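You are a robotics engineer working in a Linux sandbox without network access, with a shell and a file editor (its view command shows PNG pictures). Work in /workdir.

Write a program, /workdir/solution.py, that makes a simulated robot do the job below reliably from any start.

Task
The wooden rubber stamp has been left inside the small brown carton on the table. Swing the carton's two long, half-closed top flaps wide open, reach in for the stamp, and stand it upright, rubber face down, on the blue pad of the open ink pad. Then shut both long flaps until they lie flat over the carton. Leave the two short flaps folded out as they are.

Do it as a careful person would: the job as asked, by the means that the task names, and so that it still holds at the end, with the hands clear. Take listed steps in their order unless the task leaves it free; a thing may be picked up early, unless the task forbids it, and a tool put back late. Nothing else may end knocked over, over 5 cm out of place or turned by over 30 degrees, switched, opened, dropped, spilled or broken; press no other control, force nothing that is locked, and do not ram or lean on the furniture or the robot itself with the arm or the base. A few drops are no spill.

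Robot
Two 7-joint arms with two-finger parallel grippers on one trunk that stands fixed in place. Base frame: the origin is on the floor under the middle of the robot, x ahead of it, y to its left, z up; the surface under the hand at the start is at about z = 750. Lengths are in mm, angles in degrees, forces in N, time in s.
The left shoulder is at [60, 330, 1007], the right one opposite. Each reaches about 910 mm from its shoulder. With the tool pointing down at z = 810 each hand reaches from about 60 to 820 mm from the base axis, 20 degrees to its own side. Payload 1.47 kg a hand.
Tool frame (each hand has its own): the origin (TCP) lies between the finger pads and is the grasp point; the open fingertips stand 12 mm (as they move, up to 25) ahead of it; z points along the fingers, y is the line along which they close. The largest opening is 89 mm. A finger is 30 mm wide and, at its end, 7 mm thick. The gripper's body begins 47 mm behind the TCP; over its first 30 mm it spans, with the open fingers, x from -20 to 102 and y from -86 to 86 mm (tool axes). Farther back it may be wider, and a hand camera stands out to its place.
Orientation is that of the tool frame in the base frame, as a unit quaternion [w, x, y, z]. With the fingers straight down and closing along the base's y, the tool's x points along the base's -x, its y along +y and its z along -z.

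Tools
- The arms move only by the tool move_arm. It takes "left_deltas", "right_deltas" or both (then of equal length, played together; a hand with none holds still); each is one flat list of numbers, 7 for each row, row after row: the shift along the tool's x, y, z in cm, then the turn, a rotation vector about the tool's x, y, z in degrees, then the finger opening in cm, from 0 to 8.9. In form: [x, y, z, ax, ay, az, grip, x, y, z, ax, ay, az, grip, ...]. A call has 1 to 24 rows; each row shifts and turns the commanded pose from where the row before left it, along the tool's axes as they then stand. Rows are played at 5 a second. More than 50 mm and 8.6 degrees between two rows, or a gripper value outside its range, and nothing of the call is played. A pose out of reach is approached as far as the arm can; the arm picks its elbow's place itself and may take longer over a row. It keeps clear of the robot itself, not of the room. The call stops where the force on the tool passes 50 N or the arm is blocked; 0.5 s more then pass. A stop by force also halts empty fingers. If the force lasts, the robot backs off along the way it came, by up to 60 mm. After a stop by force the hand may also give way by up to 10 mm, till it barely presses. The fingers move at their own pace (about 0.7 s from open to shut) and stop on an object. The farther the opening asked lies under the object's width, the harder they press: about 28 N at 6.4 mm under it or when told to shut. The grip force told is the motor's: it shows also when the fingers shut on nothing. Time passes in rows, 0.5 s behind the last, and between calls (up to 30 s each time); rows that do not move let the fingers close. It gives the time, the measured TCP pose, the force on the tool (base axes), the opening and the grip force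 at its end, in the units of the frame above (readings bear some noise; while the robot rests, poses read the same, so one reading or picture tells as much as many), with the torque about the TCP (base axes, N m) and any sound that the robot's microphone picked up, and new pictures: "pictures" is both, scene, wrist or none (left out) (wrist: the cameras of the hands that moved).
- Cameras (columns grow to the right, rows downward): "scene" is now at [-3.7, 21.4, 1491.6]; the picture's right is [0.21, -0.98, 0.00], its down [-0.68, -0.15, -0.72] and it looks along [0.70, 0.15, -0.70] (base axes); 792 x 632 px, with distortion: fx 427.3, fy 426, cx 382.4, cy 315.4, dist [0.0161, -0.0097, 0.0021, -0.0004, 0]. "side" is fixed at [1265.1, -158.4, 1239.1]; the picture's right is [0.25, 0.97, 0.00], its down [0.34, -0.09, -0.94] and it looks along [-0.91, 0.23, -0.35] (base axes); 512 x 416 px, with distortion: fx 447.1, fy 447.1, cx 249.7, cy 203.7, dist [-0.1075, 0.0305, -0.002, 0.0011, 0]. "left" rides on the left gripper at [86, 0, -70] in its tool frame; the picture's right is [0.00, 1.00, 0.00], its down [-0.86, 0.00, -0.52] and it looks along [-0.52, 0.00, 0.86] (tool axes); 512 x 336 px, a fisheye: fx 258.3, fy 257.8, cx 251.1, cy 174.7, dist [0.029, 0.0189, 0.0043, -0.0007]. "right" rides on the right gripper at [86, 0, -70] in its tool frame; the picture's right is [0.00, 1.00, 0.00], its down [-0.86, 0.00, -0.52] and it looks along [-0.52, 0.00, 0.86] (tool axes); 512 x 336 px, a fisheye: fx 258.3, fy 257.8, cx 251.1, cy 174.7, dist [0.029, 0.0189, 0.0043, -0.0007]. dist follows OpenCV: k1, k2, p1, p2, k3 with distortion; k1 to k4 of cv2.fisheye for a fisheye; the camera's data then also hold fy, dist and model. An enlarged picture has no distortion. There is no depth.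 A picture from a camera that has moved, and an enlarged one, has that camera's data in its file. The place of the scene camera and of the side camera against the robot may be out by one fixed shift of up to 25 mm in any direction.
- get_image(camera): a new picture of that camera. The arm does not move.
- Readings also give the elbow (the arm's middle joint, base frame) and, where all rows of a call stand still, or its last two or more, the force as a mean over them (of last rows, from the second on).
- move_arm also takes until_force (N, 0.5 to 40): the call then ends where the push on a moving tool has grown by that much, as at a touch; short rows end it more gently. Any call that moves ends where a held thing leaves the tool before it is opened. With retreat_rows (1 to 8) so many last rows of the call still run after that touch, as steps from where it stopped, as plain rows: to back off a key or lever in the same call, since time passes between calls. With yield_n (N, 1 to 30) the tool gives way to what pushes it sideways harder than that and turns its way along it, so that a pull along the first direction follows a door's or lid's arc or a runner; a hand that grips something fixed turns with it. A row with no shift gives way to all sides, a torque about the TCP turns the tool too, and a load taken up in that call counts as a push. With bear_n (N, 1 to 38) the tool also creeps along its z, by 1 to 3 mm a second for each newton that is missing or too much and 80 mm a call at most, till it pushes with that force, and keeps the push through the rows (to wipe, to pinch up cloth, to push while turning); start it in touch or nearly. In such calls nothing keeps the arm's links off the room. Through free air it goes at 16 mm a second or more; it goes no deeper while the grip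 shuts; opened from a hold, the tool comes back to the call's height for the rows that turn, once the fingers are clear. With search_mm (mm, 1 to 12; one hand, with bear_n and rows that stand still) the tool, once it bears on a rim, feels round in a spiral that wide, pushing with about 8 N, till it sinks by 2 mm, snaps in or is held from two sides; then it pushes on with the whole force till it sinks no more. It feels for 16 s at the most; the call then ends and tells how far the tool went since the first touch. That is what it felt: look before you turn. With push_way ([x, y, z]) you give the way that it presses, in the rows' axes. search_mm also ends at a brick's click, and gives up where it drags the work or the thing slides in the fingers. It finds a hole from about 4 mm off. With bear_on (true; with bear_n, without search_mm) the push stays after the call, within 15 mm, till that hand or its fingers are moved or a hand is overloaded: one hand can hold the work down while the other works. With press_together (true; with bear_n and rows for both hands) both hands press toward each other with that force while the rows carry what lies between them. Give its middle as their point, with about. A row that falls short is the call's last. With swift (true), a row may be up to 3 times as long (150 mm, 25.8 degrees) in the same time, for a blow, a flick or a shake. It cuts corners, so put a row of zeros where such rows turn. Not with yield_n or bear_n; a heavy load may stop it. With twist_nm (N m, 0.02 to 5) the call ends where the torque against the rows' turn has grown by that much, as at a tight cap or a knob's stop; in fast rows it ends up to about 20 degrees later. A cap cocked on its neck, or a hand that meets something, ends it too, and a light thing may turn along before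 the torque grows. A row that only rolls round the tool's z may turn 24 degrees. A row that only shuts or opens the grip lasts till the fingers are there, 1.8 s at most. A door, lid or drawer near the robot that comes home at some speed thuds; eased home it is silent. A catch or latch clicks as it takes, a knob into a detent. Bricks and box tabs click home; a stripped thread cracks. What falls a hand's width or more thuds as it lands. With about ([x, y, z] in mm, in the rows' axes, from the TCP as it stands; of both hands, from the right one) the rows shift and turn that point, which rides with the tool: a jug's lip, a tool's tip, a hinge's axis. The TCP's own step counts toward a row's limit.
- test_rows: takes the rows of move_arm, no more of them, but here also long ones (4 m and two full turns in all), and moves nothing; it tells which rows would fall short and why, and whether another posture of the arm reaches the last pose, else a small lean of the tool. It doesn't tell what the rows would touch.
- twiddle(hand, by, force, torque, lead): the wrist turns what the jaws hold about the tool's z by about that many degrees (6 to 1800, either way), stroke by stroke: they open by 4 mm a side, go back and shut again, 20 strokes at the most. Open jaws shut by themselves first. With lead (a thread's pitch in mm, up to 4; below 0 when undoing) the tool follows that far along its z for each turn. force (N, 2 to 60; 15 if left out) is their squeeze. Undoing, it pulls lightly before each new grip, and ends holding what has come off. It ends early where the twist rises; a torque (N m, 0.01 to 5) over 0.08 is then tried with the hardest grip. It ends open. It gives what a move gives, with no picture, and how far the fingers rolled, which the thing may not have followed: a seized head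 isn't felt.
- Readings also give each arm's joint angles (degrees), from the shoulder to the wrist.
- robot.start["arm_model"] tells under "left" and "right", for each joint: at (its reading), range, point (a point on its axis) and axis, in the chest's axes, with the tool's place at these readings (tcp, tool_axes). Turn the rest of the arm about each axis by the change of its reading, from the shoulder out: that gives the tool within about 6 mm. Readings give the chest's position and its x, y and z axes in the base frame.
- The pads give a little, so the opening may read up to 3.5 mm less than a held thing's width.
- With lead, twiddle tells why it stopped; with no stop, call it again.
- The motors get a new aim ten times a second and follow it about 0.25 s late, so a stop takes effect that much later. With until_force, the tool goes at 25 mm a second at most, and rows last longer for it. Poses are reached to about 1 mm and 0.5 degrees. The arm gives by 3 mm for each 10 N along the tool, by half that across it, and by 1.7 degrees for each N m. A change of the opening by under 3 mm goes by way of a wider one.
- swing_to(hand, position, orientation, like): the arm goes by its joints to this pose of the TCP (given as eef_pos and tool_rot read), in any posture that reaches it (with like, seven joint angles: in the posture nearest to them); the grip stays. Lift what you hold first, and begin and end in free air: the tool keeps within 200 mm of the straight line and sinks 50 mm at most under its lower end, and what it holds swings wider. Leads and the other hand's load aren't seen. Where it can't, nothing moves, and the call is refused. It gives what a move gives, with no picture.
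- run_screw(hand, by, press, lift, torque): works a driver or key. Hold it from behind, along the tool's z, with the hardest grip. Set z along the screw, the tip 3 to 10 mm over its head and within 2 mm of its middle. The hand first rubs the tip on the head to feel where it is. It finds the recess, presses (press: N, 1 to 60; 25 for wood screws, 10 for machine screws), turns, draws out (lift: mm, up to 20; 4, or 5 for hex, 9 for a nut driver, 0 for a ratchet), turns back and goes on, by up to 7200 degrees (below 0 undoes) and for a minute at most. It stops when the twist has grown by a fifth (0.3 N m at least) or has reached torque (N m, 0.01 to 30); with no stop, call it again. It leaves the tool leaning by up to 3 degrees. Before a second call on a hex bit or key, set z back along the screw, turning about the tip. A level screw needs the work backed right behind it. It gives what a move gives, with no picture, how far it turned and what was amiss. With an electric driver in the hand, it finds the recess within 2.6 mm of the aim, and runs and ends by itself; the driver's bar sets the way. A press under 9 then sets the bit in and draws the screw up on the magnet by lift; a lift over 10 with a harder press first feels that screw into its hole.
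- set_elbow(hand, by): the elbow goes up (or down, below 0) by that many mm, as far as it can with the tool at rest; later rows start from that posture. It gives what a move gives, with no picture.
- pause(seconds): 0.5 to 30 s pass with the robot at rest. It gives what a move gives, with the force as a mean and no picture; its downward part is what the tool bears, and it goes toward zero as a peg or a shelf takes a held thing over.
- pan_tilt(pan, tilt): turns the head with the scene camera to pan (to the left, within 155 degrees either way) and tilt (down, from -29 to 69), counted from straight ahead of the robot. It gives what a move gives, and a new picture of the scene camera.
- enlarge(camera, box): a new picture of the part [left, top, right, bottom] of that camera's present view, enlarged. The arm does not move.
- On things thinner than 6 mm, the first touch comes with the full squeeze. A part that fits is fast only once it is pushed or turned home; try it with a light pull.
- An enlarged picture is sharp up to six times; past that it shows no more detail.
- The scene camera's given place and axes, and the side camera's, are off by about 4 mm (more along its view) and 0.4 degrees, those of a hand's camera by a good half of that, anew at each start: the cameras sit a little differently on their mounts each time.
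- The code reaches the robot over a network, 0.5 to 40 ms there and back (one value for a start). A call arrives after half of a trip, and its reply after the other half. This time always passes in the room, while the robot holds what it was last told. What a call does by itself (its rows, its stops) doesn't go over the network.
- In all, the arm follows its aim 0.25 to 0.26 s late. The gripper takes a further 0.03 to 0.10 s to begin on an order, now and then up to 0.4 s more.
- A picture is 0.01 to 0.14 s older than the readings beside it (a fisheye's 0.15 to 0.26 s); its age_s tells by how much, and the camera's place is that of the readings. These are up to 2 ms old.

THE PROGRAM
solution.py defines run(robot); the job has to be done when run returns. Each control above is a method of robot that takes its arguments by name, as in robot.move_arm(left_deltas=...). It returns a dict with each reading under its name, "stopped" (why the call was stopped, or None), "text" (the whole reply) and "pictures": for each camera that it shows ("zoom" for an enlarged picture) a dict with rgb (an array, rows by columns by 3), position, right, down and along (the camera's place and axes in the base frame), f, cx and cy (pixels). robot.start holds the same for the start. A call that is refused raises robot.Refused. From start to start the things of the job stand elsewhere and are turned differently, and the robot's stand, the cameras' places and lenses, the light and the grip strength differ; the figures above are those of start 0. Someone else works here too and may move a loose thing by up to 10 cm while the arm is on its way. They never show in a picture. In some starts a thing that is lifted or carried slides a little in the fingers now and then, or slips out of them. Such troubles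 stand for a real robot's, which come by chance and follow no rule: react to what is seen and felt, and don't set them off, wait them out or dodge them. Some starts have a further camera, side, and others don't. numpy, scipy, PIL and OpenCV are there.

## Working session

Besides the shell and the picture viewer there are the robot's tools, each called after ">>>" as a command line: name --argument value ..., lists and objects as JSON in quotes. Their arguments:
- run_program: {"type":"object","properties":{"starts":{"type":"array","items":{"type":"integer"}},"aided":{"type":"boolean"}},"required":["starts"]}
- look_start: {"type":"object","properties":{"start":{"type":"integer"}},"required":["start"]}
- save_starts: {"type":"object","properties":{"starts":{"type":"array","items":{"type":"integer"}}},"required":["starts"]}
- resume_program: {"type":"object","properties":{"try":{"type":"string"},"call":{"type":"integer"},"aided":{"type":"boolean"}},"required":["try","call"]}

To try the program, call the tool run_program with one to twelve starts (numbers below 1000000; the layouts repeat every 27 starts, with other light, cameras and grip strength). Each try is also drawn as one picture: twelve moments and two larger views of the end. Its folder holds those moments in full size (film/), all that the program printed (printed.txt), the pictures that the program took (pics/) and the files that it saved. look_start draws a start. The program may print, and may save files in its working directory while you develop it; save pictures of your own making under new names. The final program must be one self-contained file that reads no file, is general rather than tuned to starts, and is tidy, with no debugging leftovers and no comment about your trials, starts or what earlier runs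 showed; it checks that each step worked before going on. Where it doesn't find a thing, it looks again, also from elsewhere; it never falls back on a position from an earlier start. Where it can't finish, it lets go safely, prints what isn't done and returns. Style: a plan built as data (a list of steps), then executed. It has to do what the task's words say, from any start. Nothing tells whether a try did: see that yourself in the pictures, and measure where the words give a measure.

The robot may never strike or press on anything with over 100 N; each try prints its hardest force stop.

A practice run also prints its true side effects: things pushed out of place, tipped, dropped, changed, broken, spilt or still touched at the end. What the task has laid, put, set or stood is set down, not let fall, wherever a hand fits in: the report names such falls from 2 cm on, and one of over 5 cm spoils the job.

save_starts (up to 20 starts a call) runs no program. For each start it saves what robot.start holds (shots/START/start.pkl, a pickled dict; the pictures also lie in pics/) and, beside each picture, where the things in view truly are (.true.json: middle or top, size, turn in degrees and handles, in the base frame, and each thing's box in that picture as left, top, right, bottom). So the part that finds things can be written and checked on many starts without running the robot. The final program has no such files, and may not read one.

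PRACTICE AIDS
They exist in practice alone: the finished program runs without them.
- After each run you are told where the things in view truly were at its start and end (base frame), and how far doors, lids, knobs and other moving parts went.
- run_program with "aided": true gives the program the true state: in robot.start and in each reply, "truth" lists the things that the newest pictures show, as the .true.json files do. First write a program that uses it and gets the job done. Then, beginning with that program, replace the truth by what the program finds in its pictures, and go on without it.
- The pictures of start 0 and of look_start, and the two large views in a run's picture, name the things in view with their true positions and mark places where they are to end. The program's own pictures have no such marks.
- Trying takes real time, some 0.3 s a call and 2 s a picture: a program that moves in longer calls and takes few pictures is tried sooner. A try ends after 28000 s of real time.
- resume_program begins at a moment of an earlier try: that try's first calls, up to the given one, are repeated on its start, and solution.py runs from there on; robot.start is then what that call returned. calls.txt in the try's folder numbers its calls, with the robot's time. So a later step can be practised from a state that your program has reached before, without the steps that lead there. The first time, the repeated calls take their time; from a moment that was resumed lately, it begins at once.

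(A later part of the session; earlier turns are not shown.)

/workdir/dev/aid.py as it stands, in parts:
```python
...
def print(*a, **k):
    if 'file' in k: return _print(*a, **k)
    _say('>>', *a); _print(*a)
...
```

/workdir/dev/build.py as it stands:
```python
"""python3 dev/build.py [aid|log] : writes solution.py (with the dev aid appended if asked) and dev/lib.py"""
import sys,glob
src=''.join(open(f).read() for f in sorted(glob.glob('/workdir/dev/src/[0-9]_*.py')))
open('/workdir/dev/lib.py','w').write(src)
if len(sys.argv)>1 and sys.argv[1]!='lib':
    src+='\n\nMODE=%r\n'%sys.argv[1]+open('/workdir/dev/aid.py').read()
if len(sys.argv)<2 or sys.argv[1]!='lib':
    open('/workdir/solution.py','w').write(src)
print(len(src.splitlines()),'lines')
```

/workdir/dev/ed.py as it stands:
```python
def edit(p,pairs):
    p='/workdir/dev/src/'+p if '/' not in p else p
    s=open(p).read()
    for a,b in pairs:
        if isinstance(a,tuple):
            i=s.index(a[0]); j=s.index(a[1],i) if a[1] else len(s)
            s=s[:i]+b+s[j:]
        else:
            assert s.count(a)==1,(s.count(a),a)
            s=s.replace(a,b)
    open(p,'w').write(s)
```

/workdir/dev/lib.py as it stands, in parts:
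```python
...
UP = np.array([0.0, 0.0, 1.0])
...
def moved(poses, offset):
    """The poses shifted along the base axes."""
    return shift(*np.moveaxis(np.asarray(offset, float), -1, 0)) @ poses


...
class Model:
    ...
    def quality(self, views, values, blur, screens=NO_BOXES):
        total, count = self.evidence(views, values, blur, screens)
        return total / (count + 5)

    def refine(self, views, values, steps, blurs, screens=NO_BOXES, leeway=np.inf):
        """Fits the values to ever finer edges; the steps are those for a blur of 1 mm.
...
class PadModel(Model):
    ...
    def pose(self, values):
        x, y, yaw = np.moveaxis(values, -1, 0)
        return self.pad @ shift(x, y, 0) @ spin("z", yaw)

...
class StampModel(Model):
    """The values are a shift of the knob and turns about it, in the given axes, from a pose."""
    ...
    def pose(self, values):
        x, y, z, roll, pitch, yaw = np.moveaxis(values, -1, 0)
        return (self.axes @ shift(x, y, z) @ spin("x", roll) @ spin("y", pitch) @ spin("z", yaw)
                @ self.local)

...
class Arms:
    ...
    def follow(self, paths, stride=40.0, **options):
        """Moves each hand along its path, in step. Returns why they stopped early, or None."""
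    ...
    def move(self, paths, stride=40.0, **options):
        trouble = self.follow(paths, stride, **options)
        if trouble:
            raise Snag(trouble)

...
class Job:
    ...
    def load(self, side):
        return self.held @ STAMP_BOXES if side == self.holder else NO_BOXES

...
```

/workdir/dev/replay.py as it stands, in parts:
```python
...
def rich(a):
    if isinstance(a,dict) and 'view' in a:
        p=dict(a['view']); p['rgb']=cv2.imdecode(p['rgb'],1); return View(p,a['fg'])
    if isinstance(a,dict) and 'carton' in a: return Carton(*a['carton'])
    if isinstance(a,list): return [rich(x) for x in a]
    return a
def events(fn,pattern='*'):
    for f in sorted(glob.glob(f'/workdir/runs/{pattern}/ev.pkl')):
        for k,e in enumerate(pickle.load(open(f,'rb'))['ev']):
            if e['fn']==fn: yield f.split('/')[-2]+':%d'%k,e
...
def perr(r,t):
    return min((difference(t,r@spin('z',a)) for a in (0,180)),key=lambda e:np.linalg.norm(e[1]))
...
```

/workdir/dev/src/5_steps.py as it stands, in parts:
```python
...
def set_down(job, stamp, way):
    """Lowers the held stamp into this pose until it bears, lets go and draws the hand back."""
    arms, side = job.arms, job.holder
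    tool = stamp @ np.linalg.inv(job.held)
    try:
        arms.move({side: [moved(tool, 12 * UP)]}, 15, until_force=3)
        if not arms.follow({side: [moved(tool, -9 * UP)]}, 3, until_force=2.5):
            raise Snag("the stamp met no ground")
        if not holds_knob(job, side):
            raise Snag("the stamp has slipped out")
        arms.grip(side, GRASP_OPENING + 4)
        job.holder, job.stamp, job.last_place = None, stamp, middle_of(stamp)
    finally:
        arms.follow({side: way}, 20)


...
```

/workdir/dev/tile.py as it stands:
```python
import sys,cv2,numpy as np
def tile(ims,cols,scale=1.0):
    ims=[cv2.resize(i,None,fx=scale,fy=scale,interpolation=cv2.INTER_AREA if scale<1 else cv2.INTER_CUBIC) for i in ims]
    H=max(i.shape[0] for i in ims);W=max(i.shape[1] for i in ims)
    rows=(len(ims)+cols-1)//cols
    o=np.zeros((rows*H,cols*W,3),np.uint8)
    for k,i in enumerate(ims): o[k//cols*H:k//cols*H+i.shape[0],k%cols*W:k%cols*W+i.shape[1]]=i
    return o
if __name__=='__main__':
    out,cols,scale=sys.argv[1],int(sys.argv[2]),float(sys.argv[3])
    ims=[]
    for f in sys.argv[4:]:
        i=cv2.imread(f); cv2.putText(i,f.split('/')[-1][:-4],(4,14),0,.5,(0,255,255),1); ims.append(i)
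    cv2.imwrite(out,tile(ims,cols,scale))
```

>>> run_program --starts '[4106,250007,612345,107,143,204,305,440]' --aided true

```text
start 4106: the program ran to its end; ended at 232 s after 147 calls; force stops 0; side effects: none; picture: runs/013_start4106/film.png
truly, at the start (base frame, mm): small carton front flap middle [600.0, -149.0, 911.0], turned to 42.0 degrees (shut 0.0, open 170.0); small carton back flap middle [600.0, -31.0, 911.0], turned to 42.0 degrees (shut 0.0, open 170.0); rubber stamp middle [600.0, -90.0, 790.0], turned -90.0 degrees; ink pad top [511.0, 247.0, 764.0], turned -117.0 degrees; small carton left flap middle [435.0, -90.0, 880.0], turned to 170.0 degrees (shut 0.0, open 170.0); wire nippers middle [370.0, 235.0, 754.0], turned -94.0 degrees; blue nipper grip middle [404.0, 230.0, 754.0], turned to 22.0 degrees (shut 22.0, open 0.0); ink pad middle [543.0, 231.0, 758.0], turned -117.0 degrees; small carton middle [600.0, -90.0, 815.0], turned 0.0 degrees; notebook middle [401.0, 450.0, 890.0], turned -86.0 degrees; notebook middle [403.0, 457.0, 903.0], turned -87.0 degrees; notebook middle [406.0, 461.0, 909.0], turned -86.0 degrees; notebook middle [398.0, 455.0, 896.0], turned -86.0 degrees; top blue notebook cover middle [406.0, 463.0, 912.0], turned to -0.0 degrees (shut 0.0, open 178.0); notebook middle [401.0, 448.0, 883.0], turned -85.0 degrees; notebook middle [402.0, 445.0, 877.0], turned -85.0 degrees
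truly, at the end (base frame, mm): small carton front flap middle [600.0, -136.0, 882.0], turned to -0.0 degrees (shut 0.0, open 170.0); small carton back flap middle [600.0, -44.0, 882.0], turned to -0.0 degrees (shut 0.0, open 170.0); rubber stamp middle [509.0, 247.0, 800.0], turned -117.0 degrees; ink pad top [511.0, 247.0, 764.0], turned -117.0 degrees; top blue notebook cover middle [406.0, 463.0, 912.0], turned to -0.0 degrees (shut 0.0, open 178.0); notebook middle [406.0, 461.0, 909.0], turned -86.0 degrees; notebook middle [403.0, 457.0, 903.0], turned -87.0 degrees; notebook middle [401.0, 450.0, 890.0], turned -86.0 degrees; notebook middle [398.0, 455.0, 896.0], turned -86.0 degrees; notebook middle [401.0, 448.0, 883.0], turned -85.0 degrees; notebook middle [402.0, 445.0, 877.0], turned -85.0 degrees; notebook middle [403.0, 444.0, 870.0], turned -86.0 degrees; notebook middle [401.0, 440.0, 864.0], turned -86.0 degrees; small carton left flap middle [435.0, -91.0, 880.0], turned to 170.0 degrees (shut 0.0, open 170.0); notebook middle [403.0, 439.0, 857.0], turned -85.0 degrees; notebook middle [400.0, 434.0, 851.0], turned -85.0 degrees
truly, parts that move: small carton front flap turns from 0 (shut) to 170 (open) degrees: 42 at the start, -0 to 166.3 on the way, -0 at the end; small carton back flap turns from 0 (shut) to 170 (open) degrees: 42 at the start, -0 to 166.5 on the way, -0 at the end; small carton left flap turns from 0 (shut) to 170 (open) degrees: 170 at the start, 170 to 170 on the way, 170 at the end; blue nipper grip turns from 22 (shut) to 0 (open) degrees: 22 at the start, 22 to 22 on the way, 22 at the end; top blue notebook cover turns from 0 (shut) to 178 (open) degrees: -0 at the start, -0 to -0 on the way, -0 at the end; small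 carton right flap turns from 0 (shut) to 170 (open) degrees: 170 at the start, 170 to 170 on the way, 170 at the end; red nipper grip turns from 22 (shut) to 0 (open) degrees: 22 at the start, 22 to 22 on the way, 22 at the end; top pink notebook cover turns from 0 (shut) to 178 (open) degrees: -0 at the start, -0 to -0 on the way, -0 at the end
Done.

start 250007: the program ran to its end; ended at 230 s after 147 calls; force stops 0; side effects: none; picture: runs/013_start250007/film.png
truly, at the start (base frame, mm): small carton front flap middle [650.0, -149.0, 911.0], turned to 42.0 degrees (shut 0.0, open 170.0); small carton back flap middle [650.0, -31.0, 911.0], turned to 42.0 degrees (shut 0.0, open 170.0); rubber stamp middle [650.0, -90.0, 790.0], turned -90.0 degrees; ink pad top [576.0, 207.0, 764.0], turned -23.0 degrees; small carton left flap middle [485.0, -90.0, 880.0], turned to 170.0 degrees (shut 0.0, open 170.0); wire nippers middle [420.0, 235.0, 754.0], turned -94.0 degrees; top blue notebook cover middle [456.0, 463.0, 912.0], turned to -0.0 degrees (shut 0.0, open 178.0); notebook middle [456.0, 461.0, 909.0], turned -86.0 degrees; notebook middle [453.0, 457.0, 903.0], turned -87.0 degrees; notebook middle [448.0, 455.0, 896.0], turned -86.0 degrees; notebook middle [451.0, 450.0, 890.0], turned -86.0 degrees; notebook middle [451.0, 448.0, 883.0], turned -85.0 degrees; blue nipper grip middle [453.0, 230.0, 754.0], turned to 22.0 degrees (shut 22.0, open 0.0); notebook middle [452.0, 445.0, 877.0], turned -85.0 degrees; notebook middle [453.0, 444.0, 870.0], turned -86.0 degrees; notebook middle [450.0, 440.0, 864.0], turned -86.0 degrees
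truly, at the end (base frame, mm): small carton front flap middle [650.0, -135.0, 882.0], turned to -0.0 degrees (shut 0.0, open 170.0); small carton back flap middle [650.0, -43.0, 882.0], turned to -0.0 degrees (shut 0.0, open 170.0); rubber stamp middle [578.0, 209.0, 800.0], turned -23.0 degrees; ink pad top [576.0, 207.0, 764.0], turned -23.0 degrees; small carton left flap middle [485.0, -89.0, 880.0], turned to 170.0 degrees (shut 0.0, open 170.0); ink pad middle [590.0, 240.0, 758.0], turned -23.0 degrees; notebook middle [456.0, 461.0, 909.0], turned -86.0 degrees; top blue notebook cover middle [456.0, 463.0, 912.0], turned to -0.0 degrees (shut 0.0, open 178.0); notebook middle [453.0, 457.0, 903.0], turned -87.0 degrees; notebook middle [451.0, 450.0, 890.0], turned -86.0 degrees; notebook middle [448.0, 455.0, 896.0], turned -86.0 degrees; notebook middle [451.0, 448.0, 883.0], turned -85.0 degrees; notebook middle [452.0, 445.0, 877.0], turned -85.0 degrees; notebook middle [453.0, 444.0, 870.0], turned -86.0 degrees; blue nipper grip middle [453.0, 230.0, 754.0], turned to 22.0 degrees (shut 22.0, open 0.0); notebook middle [450.0, 440.0, 864.0], turned -86.0 degrees
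truly, parts that move: small carton front flap turns from 0 (shut) to 170 (open) degrees: 42 at the start, -0 to 166.1 on the way, -0 at the end; small carton back flap turns from 0 (shut) to 170 (open) degrees: 42 at the start, -0 to 165.7 on the way, -0 at the end; small carton left flap turns from 0 (shut) to 170 (open) degrees: 170 at the start, 170 to 170 on the way, 170 at the end; top blue notebook cover turns from 0 (shut) to 178 (open) degrees: -0 at the start, -0 to -0 on the way, -0 at the end; blue nipper grip turns from 22 (shut) to 0 (open) degrees: 22 at the start, 22 to 22 on the way, 22 at the end; small carton right flap turns from 0 (shut) to 170 (open) degrees: 170 at the start, 170 to 170 on the way, 170 at the end; red nipper grip turns from 22 (shut) to 0 (open) degrees: 22 at the start, 22 to 22 on the way, 22 at the end; top pink notebook cover turns from 0 (shut) to 178 (open) degrees: -0 at the start, -0 to -0 on the way, -0 at the end
Done.

start 612345: the program ran to its end; ended at 232 s after 147 calls; force stops 0; side effects: none; picture: runs/013_start612345/film.png
truly, at the start (base frame, mm): small carton front flap middle [650.0, -99.0, 911.0], turned to 42.0 degrees (shut 0.0, open 170.0); small carton back flap middle [650.0, 19.0, 911.0], turned to 42.0 degrees (shut 0.0, open 170.0); rubber stamp middle [650.0, -40.0, 790.0], turned -90.0 degrees; ink pad top [581.0, 238.0, 764.0], turned -161.0 degrees; small carton left flap middle [485.0, -40.0, 880.0], turned to 170.0 degrees (shut 0.0, open 170.0); small carton middle [650.0, -40.0, 815.0], turned 0.0 degrees
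truly, at the end (base frame, mm): small carton front flap middle [649.0, -84.0, 882.0], turned to -0.0 degrees (shut 0.0, open 170.0); small carton back flap middle [649.0, 8.0, 882.0], turned to -0.0 degrees (shut 0.0, open 170.0); rubber stamp middle [579.0, 240.0, 800.0], turned -166.0 degrees; ink pad top [582.0, 238.0, 764.0], turned -161.0 degrees; small carton left flap middle [485.0, -38.0, 880.0], turned to 170.0 degrees (shut 0.0, open 170.0); ink pad middle [593.0, 204.0, 758.0], turned -161.0 degrees; blue nipper grip middle [454.0, 280.0, 754.0], turned to 22.0 degrees (shut 22.0, open 0.0); notebook middle [456.0, 511.0, 909.0], turned -86.0 degrees; top blue notebook cover middle [456.0, 513.0, 912.0], turned to -0.0 degrees (shut 0.0, open 178.0); notebook middle [453.0, 507.0, 903.0], turned -87.0 degrees; notebook middle [451.0, 500.0, 890.0], turned -86.0 degrees; notebook middle [448.0, 505.0, 896.0], turned -86.0 degrees; notebook middle [451.0, 498.0, 883.0], turned -85.0 degrees; notebook middle [452.0, 495.0, 877.0], turned -85.0 degrees; wire nippers middle [420.0, 285.0, 754.0], turned -94.0 degrees; notebook middle [453.0, 494.0, 870.0], turned -86.0 degrees
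truly, parts that move: small carton front flap turns from 0 (shut) to 170 (open) degrees: 42 at the start, -0 to 165.3 on the way, -0 at the end; small carton back flap turns from 0 (shut) to 170 (open) degrees: 42 at the start, -0 to 166.9 on the way, -0 at the end; small carton left flap turns from 0 (shut) to 170 (open) degrees: 170 at the start, 170 to 170 on the way, 170 at the end; top blue notebook cover turns from 0 (shut) to 178 (open) degrees: -0 at the start, -0 to -0 on the way, -0 at the end; small carton right flap turns from 0 (shut) to 170 (open) degrees: 170 at the start, 170 to 170 on the way, 170 at the end; blue nipper grip turns from 22 (shut) to 0 (open) degrees: 22 at the start, 22 to 22 on the way, 22 at the end; red nipper grip turns from 22 (shut) to 0 (open) degrees: 22 at the start, 22 to 22 on the way, 22 at the end; top pink notebook cover turns from 0 (shut) to 178 (open) degrees: -0 at the start, -0 to -0 on the way, -0 at the end
Done.

start 107: the program ran to its end; ended at 228 s after 147 calls; force stops 0; side effects: none; picture: runs/013_start107/film.png
truly, at the start (base frame, mm): small carton front flap middle [650.0, -99.0, 911.0], turned to 42.0 degrees (shut 0.0, open 170.0); small carton back flap middle [650.0, 19.0, 911.0], turned to 42.0 degrees (shut 0.0, open 170.0); rubber stamp middle [650.0, -40.0, 790.0], turned -90.0 degrees; ink pad top [658.0, 192.0, 764.0], turned 17.0 degrees; small carton left flap middle [485.0, -40.0, 880.0], turned to 170.0 degrees (shut 0.0, open 170.0)
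truly, at the end (base frame, mm): small carton front flap middle [650.0, -84.0, 882.0], turned to -0.0 degrees (shut 0.0, open 170.0); small carton back flap middle [650.0, 8.0, 882.0], turned to -0.0 degrees (shut 0.0, open 170.0); rubber stamp middle [655.0, 197.0, 800.0], turned -166.0 degrees; ink pad top [659.0, 193.0, 764.0], turned 17.0 degrees; small carton left flap middle [485.0, -38.0, 880.0], turned to 170.0 degrees (shut 0.0, open 170.0); ink pad middle [648.0, 227.0, 758.0], turned 17.0 degrees; small carton middle [650.0, -38.0, 815.0], turned 0.0 degrees; small carton right flap middle [814.0, -39.0, 880.0], turned to 170.0 degrees (shut 0.0, open 170.0); blue nipper grip middle [454.0, 280.0, 754.0], turned to 22.0 degrees (shut 22.0, open 0.0); wire nippers middle [420.0, 285.0, 754.0], turned -94.0 degrees; notebook middle [456.0, 511.0, 909.0], turned -86.0 degrees; top blue notebook cover middle [456.0, 513.0, 912.0], turned to -0.0 degrees (shut 0.0, open 178.0); notebook middle [453.0, 507.0, 903.0], turned -87.0 degrees; notebook middle [451.0, 500.0, 890.0], turned -86.0 degrees; notebook middle [452.0, 495.0, 877.0], turned -85.0 degrees; notebook middle [451.0, 498.0, 883.0], turned -85.0 degrees
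truly, parts that move: small carton front flap turns from 0 (shut) to 170 (open) degrees: 42 at the start, -0 to 165.3 on the way, -0 at the end; small carton back flap turns from 0 (shut) to 170 (open) degrees: 42 at the start, -0 to 166.8 on the way, -0 at the end; small carton left flap turns from 0 (shut) to 170 (open) degrees: 170 at the start, 170 to 170 on the way, 170 at the end; top blue notebook cover turns from 0 (shut) to 178 (open) degrees: -0 at the start, -0 to -0 on the way, -0 at the end; small carton right flap turns from 0 (shut) to 170 (open) degrees: 170 at the start, 170 to 170 on the way, 170 at the end; blue nipper grip turns from 22 (shut) to 0 (open) degrees: 22 at the start, 22 to 22 on the way, 22 at the end; red nipper grip turns from 22 (shut) to 0 (open) degrees: 22 at the start, 22 to 22 on the way, 22 at the end; top pink notebook cover turns from 0 (shut) to 178 (open) degrees: -0 at the start, -0 to -0 on the way, -0 at the end
Done.

start 143: the program ran to its end; ended at 234 s after 147 calls; force stops 0; side effects: none; picture: runs/013_start143/film.png
truly, at the start (base frame, mm): small carton front flap middle [650.0, -149.0, 911.0], turned to 42.0 degrees (shut 0.0, open 170.0); small carton back flap middle [650.0, -31.0, 911.0], turned to 42.0 degrees (shut 0.0, open 170.0); rubber stamp middle [650.0, -90.0, 790.0], turned -90.0 degrees; ink pad top [708.0, 381.0, 764.0], turned 90.0 degrees; small carton left flap middle [485.0, -90.0, 880.0], turned to 170.0 degrees (shut 0.0, open 170.0); wire nippers middle [420.0, 235.0, 754.0], turned -94.0 degrees; blue nipper grip middle [454.0, 230.0, 754.0], turned to 22.0 degrees (shut 22.0, open 0.0); top blue notebook cover middle [456.0, 463.0, 912.0],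 turned to -0.0 degrees (shut 0.0, open 178.0); notebook middle [453.0, 457.0, 903.0], turned -87.0 degrees; notebook middle [456.0, 461.0, 909.0], turned -86.0 degrees; notebook middle [448.0, 455.0, 896.0], turned -86.0 degrees; notebook middle [451.0, 450.0, 890.0], turned -86.0 degrees; notebook middle [451.0, 448.0, 883.0], turned -85.0 degrees; wire offcut middle [388.0, 295.0, 754.0], turned -80.0 degrees; notebook middle [452.0, 445.0, 877.0], turned -85.0 degrees; notebook middle [453.0, 444.0, 870.0], turned -86.0 degrees
truly, at the end (base frame, mm): small carton front flap middle [650.0, -135.0, 882.0], turned to -0.0 degrees (shut 0.0, open 170.0); small carton back flap middle [650.0, -43.0, 882.0], turned to -0.0 degrees (shut 0.0, open 170.0); rubber stamp middle [702.0, 386.0, 800.0], turned -84.0 degrees; ink pad top [708.0, 381.0, 764.0], turned 90.0 degrees; notebook middle [724.0, 573.0, 948.0], turned -93.0 degrees; top purple notebook cover middle [724.0, 575.0, 951.0], turned to -0.0 degrees (shut 0.0, open 178.0); notebook middle [725.0, 574.0, 935.0], turned -91.0 degrees; notebook middle [724.0, 583.0, 942.0], turned 87.0 degrees; notebook middle [727.0, 573.0, 922.0], turned -93.0 degrees; notebook middle [725.0, 583.0, 928.0], turned 88.0 degrees; notebook middle [723.0, 570.0, 909.0], turned -91.0 degrees; notebook middle [722.0, 583.0, 915.0], turned 88.0 degrees; notebook middle [725.0, 570.0, 896.0], turned -90.0 degrees; notebook middle [723.0, 582.0, 902.0], turned 90.0 degrees; notebook middle [725.0, 568.0, 883.0], turned -92.0 degrees; notebook middle [723.0, 581.0, 889.0], turned 88.0 degrees
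truly, parts that move: small carton front flap turns from 0 (shut) to 170 (open) degrees: 42 at the start, -0 to 164.8 on the way, -0 at the end; small carton back flap turns from 0 (shut) to 170 (open) degrees: 42 at the start, -0 to 167.2 on the way, -0 at the end; small carton left flap turns from 0 (shut) to 170 (open) degrees: 170 at the start, 170 to 170 on the way, 170 at the end; blue nipper grip turns from 22 (shut) to 0 (open) degrees: 22 at the start, 22 to 22 on the way, 22 at the end; top blue notebook cover turns from 0 (shut) to 178 (open) degrees: -0 at the start, -0 to -0 on the way, -0 at the end; small carton right flap turns from 0 (shut) to 170 (open) degrees: 170 at the start, 170 to 170 on the way, 170 at the end; red nipper grip turns from 22 (shut) to 0 (open) degrees: 22 at the start, 22 to 22 on the way, 22 at the end; top pink notebook cover turns from 0 (shut) to 178 (open) degrees: -0 at the start, -0 to -0 on the way, -0 at the end
Done.

start 204: the program ran to its end; ended at 277 s after 169 calls; force stops 0; side effects: none; picture: runs/013_start204/film.png
truly, at the start (base frame, mm): small carton front flap middle [650.0, -149.0, 911.0], turned to 42.0 degrees (shut 0.0, open 170.0); small carton back flap middle [650.0, -31.0, 911.0], turned to 42.0 degrees (shut 0.0, open 170.0); rubber stamp middle [650.0, -90.0, 790.0], turned -90.0 degrees; ink pad top [633.0, 97.0, 764.0], turned -85.0 degrees; small carton left flap middle [485.0, -90.0, 880.0], turned to 170.0 degrees (shut 0.0, open 170.0); wire nippers middle [420.0, 235.0, 754.0], turned -94.0 degrees; blue nipper grip middle [453.0, 230.0, 754.0], turned to 22.0 degrees (shut 22.0, open 0.0); notebook middle [453.0, 457.0, 903.0], turned -87.0 degrees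; notebook middle [451.0, 450.0, 890.0], turned -86.0 degrees; notebook middle [448.0, 455.0, 896.0], turned -86.0 degrees; notebook middle [456.0, 461.0, 909.0], turned -86.0 degrees; top blue notebook cover middle [456.0, 463.0, 912.0], turned to -0.0 degrees (shut 0.0, open 178.0); notebook middle [451.0, 448.0, 883.0], turned -85.0 degrees; notebook middle [452.0, 445.0, 877.0], turned -85.0 degrees; notebook middle [453.0, 444.0, 870.0], turned -86.0 degrees; notebook middle [450.0, 440.0, 864.0], turned -86.0 degrees
truly, at the end (base frame, mm): small carton front flap middle [650.0, -137.0, 882.0], turned to -0.0 degrees (shut 0.0, open 170.0); small carton back flap middle [650.0, -45.0, 882.0], turned to -0.0 degrees (shut 0.0, open 170.0); rubber stamp middle [635.0, 99.0, 800.0], turned -86.0 degrees; ink pad top [633.0, 97.0, 764.0], turned -85.0 degrees; small carton left flap middle [485.0, -92.0, 880.0], turned to 170.0 degrees (shut 0.0, open 170.0); ink pad middle [669.0, 100.0, 758.0], turned -85.0 degrees; small carton middle [650.0, -91.0, 815.0], turned 0.0 degrees; small carton right flap middle [815.0, -91.0, 880.0], turned to 170.0 degrees (shut 0.0, open 170.0); blue nipper grip middle [453.0, 230.0, 754.0], turned to 22.0 degrees (shut 22.0, open 0.0); wire nippers middle [420.0, 235.0, 754.0], turned -94.0 degrees; wire nippers middle [707.0, -355.0, 754.0], turned 180.0 degrees; red nipper grip middle [704.0, -389.0, 754.0], turned to 22.0 degrees (shut 22.0, open 0.0); notebook middle [456.0, 461.0, 909.0], turned -86.0 degrees; notebook middle [451.0, 450.0, 890.0], turned -86.0 degrees; notebook middle [453.0, 457.0, 903.0], turned -87.0 degrees; top blue notebook cover middle [456.0, 463.0, 912.0], turned to -0.0 degrees (shut 0.0,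 open 178.0)
truly, parts that move: small carton front flap turns from 0 (shut) to 170 (open) degrees: 42 at the start, -0 to 166.2 on the way, -0 at the end; small carton back flap turns from 0 (shut) to 170 (open) degrees: 42 at the start, -0 to 165.6 on the way, -0 at the end; small carton left flap turns from 0 (shut) to 170 (open) degrees: 170 at the start, 170 to 170 on the way, 170 at the end; blue nipper grip turns from 22 (shut) to 0 (open) degrees: 22 at the start, 22 to 22 on the way, 22 at the end; top blue notebook cover turns from 0 (shut) to 178 (open) degrees: -0 at the start, -0 to -0 on the way, -0 at the end; small carton right flap turns from 0 (shut) to 170 (open) degrees: 170 at the start, 170 to 170 on the way, 170 at the end; red nipper grip turns from 22 (shut) to 0 (open) degrees: 22 at the start, 22 to 22 on the way, 22 at the end; top pink notebook cover turns from 0 (shut) to 178 (open) degrees: -0 at the start, -0 to -0 on the way, -0 at the end
Done.

start 305: the program ran to its end; ended at 233 s after 147 calls; force stops 0; side effects: none; picture: runs/013_start305/film.png
truly, at the start (base frame, mm): small carton front flap middle [650.0, -149.0, 911.0], turned to 42.0 degrees (shut 0.0, open 170.0); small carton back flap middle [650.0, -31.0, 911.0], turned to 42.0 degrees (shut 0.0, open 170.0); rubber stamp middle [650.0, -90.0, 790.0], turned -90.0 degrees; ink pad top [708.0, 381.0, 764.0], turned 90.0 degrees; small carton left flap middle [485.0, -90.0, 880.0], turned to 170.0 degrees (shut 0.0, open 170.0); wire nippers middle [420.0, 235.0, 754.0], turned -94.0 degrees; top blue notebook cover middle [456.0, 463.0, 912.0], turned to -0.0 degrees (shut 0.0, open 178.0); notebook middle [456.0, 461.0, 909.0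], turned -86.0 degrees; notebook middle [453.0, 457.0, 903.0], turned -87.0 degrees; notebook middle [448.0, 455.0, 896.0], turned -86.0 degrees; notebook middle [451.0, 450.0, 890.0], turned -86.0 degrees; notebook middle [451.0, 448.0, 883.0], turned -85.0 degrees; blue nipper grip middle [454.0, 230.0, 754.0], turned to 22.0 degrees (shut 22.0, open 0.0); notebook middle [452.0, 445.0, 877.0], turned -85.0 degrees; notebook middle [453.0, 444.0, 870.0], turned -86.0 degrees; notebook middle [451.0, 440.0, 864.0], turned -86.0 degrees
truly, at the end (base frame, mm): small carton front flap middle [649.0, -136.0, 882.0], turned to -0.0 degrees (shut 0.0, open 170.0); small carton back flap middle [650.0, -44.0, 882.0], turned to -0.0 degrees (shut 0.0, open 170.0); rubber stamp middle [709.0, 377.0, 800.0], turned -90.0 degrees; ink pad top [709.0, 381.0, 764.0], turned 90.0 degrees; notebook middle [724.0, 573.0, 948.0], turned -93.0 degrees; top purple notebook cover middle [724.0, 575.0, 951.0], turned to -0.0 degrees (shut 0.0, open 178.0); notebook middle [725.0, 574.0, 935.0], turned -91.0 degrees; notebook middle [724.0, 583.0, 942.0], turned 87.0 degrees; notebook middle [727.0, 573.0, 922.0], turned -93.0 degrees; notebook middle [723.0, 570.0, 909.0], turned -91.0 degrees; notebook middle [725.0, 583.0, 928.0], turned 88.0 degrees; notebook middle [722.0, 583.0, 915.0], turned 88.0 degrees; notebook middle [725.0, 570.0, 896.0], turned -90.0 degrees; notebook middle [723.0, 582.0, 902.0], turned 90.0 degrees; notebook middle [725.0, 568.0, 883.0], turned -92.0 degrees; notebook middle [723.0, 581.0, 889.0], turned 88.0 degrees
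truly, parts that move: small carton front flap turns from 0 (shut) to 170 (open) degrees: 42 at the start, -0 to 165.3 on the way, -0 at the end; small carton back flap turns from 0 (shut) to 170 (open) degrees: 42 at the start, -0 to 164.9 on the way, -0 at the end; small carton left flap turns from 0 (shut) to 170 (open) degrees: 170 at the start, 170 to 170 on the way, 170 at the end; top blue notebook cover turns from 0 (shut) to 178 (open) degrees: -0 at the start, -0 to -0 on the way, -0 at the end; blue nipper grip turns from 22 (shut) to 0 (open) degrees: 22 at the start, 22 to 22 on the way, 22 at the end; small carton right flap turns from 0 (shut) to 170 (open) degrees: 170 at the start, 170 to 170 on the way, 170 at the end; red nipper grip turns from 22 (shut) to 0 (open) degrees: 22 at the start, 22 to 22 on the way, 22 at the end; top pink notebook cover turns from 0 (shut) to 178 (open) degrees: -0 at the start, -0 to -0 on the way, -0 at the end
Done.

start 440: the program ran to its end; ended at 233 s after 147 calls; force stops 0; side effects: none; picture: runs/013_start440/film.png
truly, at the start (base frame, mm): small carton front flap middle [650.0, -149.0, 911.0], turned to 42.0 degrees (shut 0.0, open 170.0); small carton back flap middle [650.0, -31.0, 911.0], turned to 42.0 degrees (shut 0.0, open 170.0); rubber stamp middle [650.0, -90.0, 790.0], turned -90.0 degrees; ink pad top [708.0, 381.0, 764.0], turned 90.0 degrees; small carton left flap middle [485.0, -90.0, 880.0], turned to 170.0 degrees (shut 0.0, open 170.0); wire nippers middle [420.0, 235.0, 754.0], turned -94.0 degrees; blue nipper grip middle [454.0, 230.0, 754.0], turned to 22.0 degrees (shut 22.0, open 0.0)
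truly, at the end (base frame, mm): small carton front flap middle [650.0, -135.0, 882.0], turned to -0.0 degrees (shut 0.0, open 170.0); small carton back flap middle [650.0, -43.0, 882.0], turned to -0.0 degrees (shut 0.0, open 170.0); rubber stamp middle [711.0, 384.0, 800.0], turned -89.0 degrees; ink pad top [709.0, 381.0, 764.0], turned 90.0 degrees; notebook middle [724.0, 573.0, 948.0], turned -93.0 degrees; top purple notebook cover middle [724.0, 575.0, 951.0], turned to -0.0 degrees (shut 0.0, open 178.0); notebook middle [725.0, 574.0, 935.0], turned -91.0 degrees; notebook middle [724.0, 583.0, 942.0], turned 87.0 degrees; notebook middle [727.0, 573.0, 922.0], turned -93.0 degrees; notebook middle [723.0, 570.0, 909.0], turned -91.0 degrees; notebook middle [725.0, 583.0, 928.0], turned 88.0 degrees; notebook middle [722.0, 583.0, 915.0], turned 88.0 degrees; notebook middle [725.0, 570.0, 896.0], turned -90.0 degrees; notebook middle [723.0, 582.0, 902.0], turned 90.0 degrees; notebook middle [725.0, 568.0, 883.0], turned -92.0 degrees; notebook middle [723.0, 581.0, 889.0], turned 88.0 degrees
truly, parts that move: small carton front flap turns from 0 (shut) to 170 (open) degrees: 42 at the start, -0 to 165.7 on the way, -0 at the end; small carton back flap turns from 0 (shut) to 170 (open) degrees: 42 at the start, -0 to 167.3 on the way, -0 at the end; small carton left flap turns from 0 (shut) to 170 (open) degrees: 170 at the start, 170 to 170 on the way, 170 at the end; blue nipper grip turns from 22 (shut) to 0 (open) degrees: 22 at the start, 22 to 22 on the way, 22 at the end; top blue notebook cover turns from 0 (shut) to 178 (open) degrees: -0 at the start, -0 to -0 on the way, -0 at the end; small carton right flap turns from 0 (shut) to 170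 (open) degrees: 170 at the start, 170 to 170 on the way, 170 at the end; red nipper grip turns from 22 (shut) to 0 (open) degrees: 22 at the start, 22 to 22 on the way, 22 at the end; top pink notebook cover turns from 0 (shut) to 178 (open) degrees: -0 at the start, -0 to -0 on the way, -0 at the end
Done.
```

```bash
cd /workdir && cat > dev/digest.py <<'E'
from replay import *
import re
for d in sorted(glob.glob('/workdir/runs/'+sys.argv[1])):
    ev=pickle.load(open(d+'/ev.pkl','rb'))['ev']; out={}
    for k,e in enumerate(ev):
        r,t=rich(e['result']),rich(e['truth'])
        if r is None: out.setdefault('None',[]).append('%s:%d'%(e['fn'],k)); continue
        if t is None: continue
        if e['fn']=='fit_carton': x=np.abs(r.values-t.values); x=np.array([x[:2].max(),x[3:].max()])
        else: o,w=perr(r,t); x=np.array([np.abs(o).max(),np.abs(w).max()])
        out[e['fn']]=np.maximum(out.get(e['fn'],0),x)
    log=open(d+'/log.txt').read()
    print(d.split('/')[-1],*['%s%s'%(k.split('_')[-1] if k!='fit_held_stamp' else 'held',v) for k,v in out.items()],'elbow',min(map(int,re.findall(r' e(\d{3,4}) ',log))))
    for l in log.splitlines():
        if re.search('MOVED|>>|REFUSED|test:|SOUND|Traceback',l) and 'Done.' not in l: print('    ',l[:170])
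E
python3 dev/digest.py '013*'; grep -h -o "microphone.*\|sound.*" runs/013*/log.txt | cut -c1-100 | sort | uniq -c | sort -rn | head -5; grep -c "" runs/013_start143/calls.txt; grep "knob" runs/013_start143/log.txt | cut -c1-60,90-260
```

```text
013_start107 carton[3.5 2.2] pad[3.2 0.6] stamp[2.8 1.8] held[3.3 4.1] elbow 1198
013_start143 carton[5.  5.2] pad[3.6 2.3] stamp[3. 1.] held[2.2 8.9] elbow 1172
013_start204 carton[1.7 2.8] pad[2.  2.1] stamp[2.2 0.9] held[3.3 3. ] elbow 1171
013_start250007 carton[3.5 3. ] pad[1.5 0.3] stamp[1.2 0.7] held[1.8 2.4] elbow 1171
013_start305 carton[5.3 4.9] pad[1.7 1. ] stamp[1.7 0.9] held[2.8 1.7] elbow 1171
013_start4106 carton[3.2 4. ] pad[2.5 0.4] stamp[2.7 1.8] held[2.5 1.1] elbow 1182
013_start440 carton[3.7 2.3] pad[1.9 1. ] stamp[2.2 0.2] held[3.9 2. ] elbow 1168
013_start612345 carton[3.6 1.3] pad[3.5 0.7] stamp[2.5 0.8] held[6.5 6.6] elbow 1197
147
  66 105s move_ l [648 -88 813] h0 t29 w51.5 F0.4 J [ 37  46knob[0.2 0.7 4. ] ax[ 50.   0. -87.] tilt 0
  67 106s move_ l [648 -89 814] h0 t29 w30.5 F0.6 J [ 37  46knob[-0.5 -0.1  4.5] ax[ 50.   0. -87.] tilt 0
  68 108s move_ l [649 -88 965] h0 t29 w30.5 F0.6 J [ 35  35knob[-0.2 -0.   4.3] ax[ 50.   0. -87.] tilt 0
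  71 113s move_ l [703 380 974] h1 t35 w30.5 F1.1 J [-10  14knob[-1.3 -0.1  3.1] ax[ 50.   6. -86.] tilt 8
  72 118s move_ l [703 382 869] h1 t35 w30.5 F1.0 J [-11  25knob[-1.7 -0.   2.9] ax[ 46.   6. -89.] tilt 8
  74 122s move_ l [701 382 836] h-1 t35 w30.5 F0.4 J [-15  2 knob[-1.4 -0.   2.3] ax[ 45.   6. -89.] tilt 7
  75 124s move_ l [700 383 826] h-1 t35 w30.5 F0.5 J [-15  3stopped in row 5 (left hand): the force on the tool changed by as much as was asked; the c knob[-1.8 -0.3  3.2] ax[ 49.   6. -87.] tilt 6
  76 125s move_ l [700 383 826] h-1 t35 w55.8 F0.7 J [-15  3 knob[-1.4 -3.4  5.9] ax[ 58.   1. -81.] tilt 0
```

```bash
cd /workdir && cat > dev/t_held.py <<'E'
from replay import *
EV=[(tag,rich(e['args']),e['truth']) for tag,e in events('fit_held_stamp','01[123]*')]
def fit(views,stamp,tool,lee,blurs):
    m=StampModel(stamp,tool); v=m.refine(views,np.zeros(6),(1,.5,1,1.5,1.5,1.5),blurs,leeway=np.array(lee))
    return m.pose(v*(1,0,1,1,1,1)),m.quality(views,v,.7)
for lee,blurs in (([4,5,4,2,7,5],(2.5,1.4,.7)),([3,5,3,1.5,4,3],(2.5,1.4,.7)),([3,5,3,1.5,5,3],(4,2.5,1.4,.7))):
  for pert in ((0,0,0,0,0,0),(0,0,0,0,12,0),(4,0,4,0,-12,0)):
    R=[]
    for tag,a,t in EV[::2]+EV[1::6]:
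        views,_,tool=a; s=StampModel(t,tool).pose(np.array(pert,float))
        r,q=fit(views,s,tool,lee,blurs); o,w=perr(r,t); R.append((np.linalg.norm(o),np.linalg.norm(w[:2]),q))
    R=np.array(R); print(lee,pert,'pos',np.percentile(R[:,0],(50,90,100)),'tilt',np.percentile(R[:,1],(50,90,100)),'q %.2f'%R[:,2].min(),flush=True)
E
timeout 570 python3 dev/t_held.py
```

```text
[4, 5, 4, 2, 7, 5] (0, 0, 0, 0, 0, 0) pos [2.5 4.  4.7] tilt [1.5 3.1 6.1] q 0.32
[4, 5, 4, 2, 7, 5] (0, 0, 0, 0, 12, 0) pos [ 2.6 11.5 23.4] tilt [ 2.  13.5 18.1] q 0.27
[4, 5, 4, 2, 7, 5] (4, 0, 4, 0, -12, 0) pos [4. 6. 8.] tilt [ 7.8 10.8 13.4] q 0.39
[3, 5, 3, 1.5, 4, 3] (0, 0, 0, 0, 0, 0) pos [1.9 3.2 3.5] tilt [1.2 2.7 2.9] q 0.33
[3, 5, 3, 1.5, 4, 3] (0, 0, 0, 0, 12, 0) pos [ 3.6 15.7 22.9] tilt [ 5.7 14.7 17.6] q 0.15
[3, 5, 3, 1.5, 4, 3] (4, 0, 4, 0, -12, 0) pos [4.3 5.9 8.2] tilt [ 9.5 12.6 14.1] q 0.23
[3, 5, 3, 1.5, 5, 3] (0, 0, 0, 0, 0, 0) pos [1.8 3.7 3.9] tilt [1.5 2.8 6.3] q 0.32
[3, 5, 3, 1.5, 5, 3] (0, 0, 0, 0, 12, 0) pos [ 2.4 13.9 25.3] tilt [ 2.9 16.  20.4] q 0.18
[3, 5, 3, 1.5, 5, 3] (4, 0, 4, 0, -12, 0) pos [4.2 5.9 7.8] tilt [ 8.9 12.5 14.1] q 0.23
```

```bash
cd /workdir/dev && cat > /tmp/e.py <<'E'
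import sys; sys.path.insert(0,'/workdir/dev')
from ed import edit
edit('5_steps.py',[
('''        arms.move({side: [moved(tool, 12 * UP)]}, 15, until_force=3)
        if not arms.follow({side: [moved(tool, -9 * UP)]}, 3, until_force=2.5):''',
'''        arms.move({side: [moved(tool, 20 * UP)]}, 15, until_force=3)
        if not arms.follow({side: [moved(tool, -13 * UP)]}, 3, until_force=2.5):'''),
])
E
python3 /tmp/e.py && python3 build.py log; python3 -c "
for s in (700009,700035,52011,90014,123456,345678,9020,15555,420420,999999): print(s,s%27,end='; ')"
```

```text
1648 lines
700009 7; 700035 6; 52011 9; 90014 23; 123456 12; 345678 24; 9020 2; 15555 3; 420420 3; 999999 0; 
```

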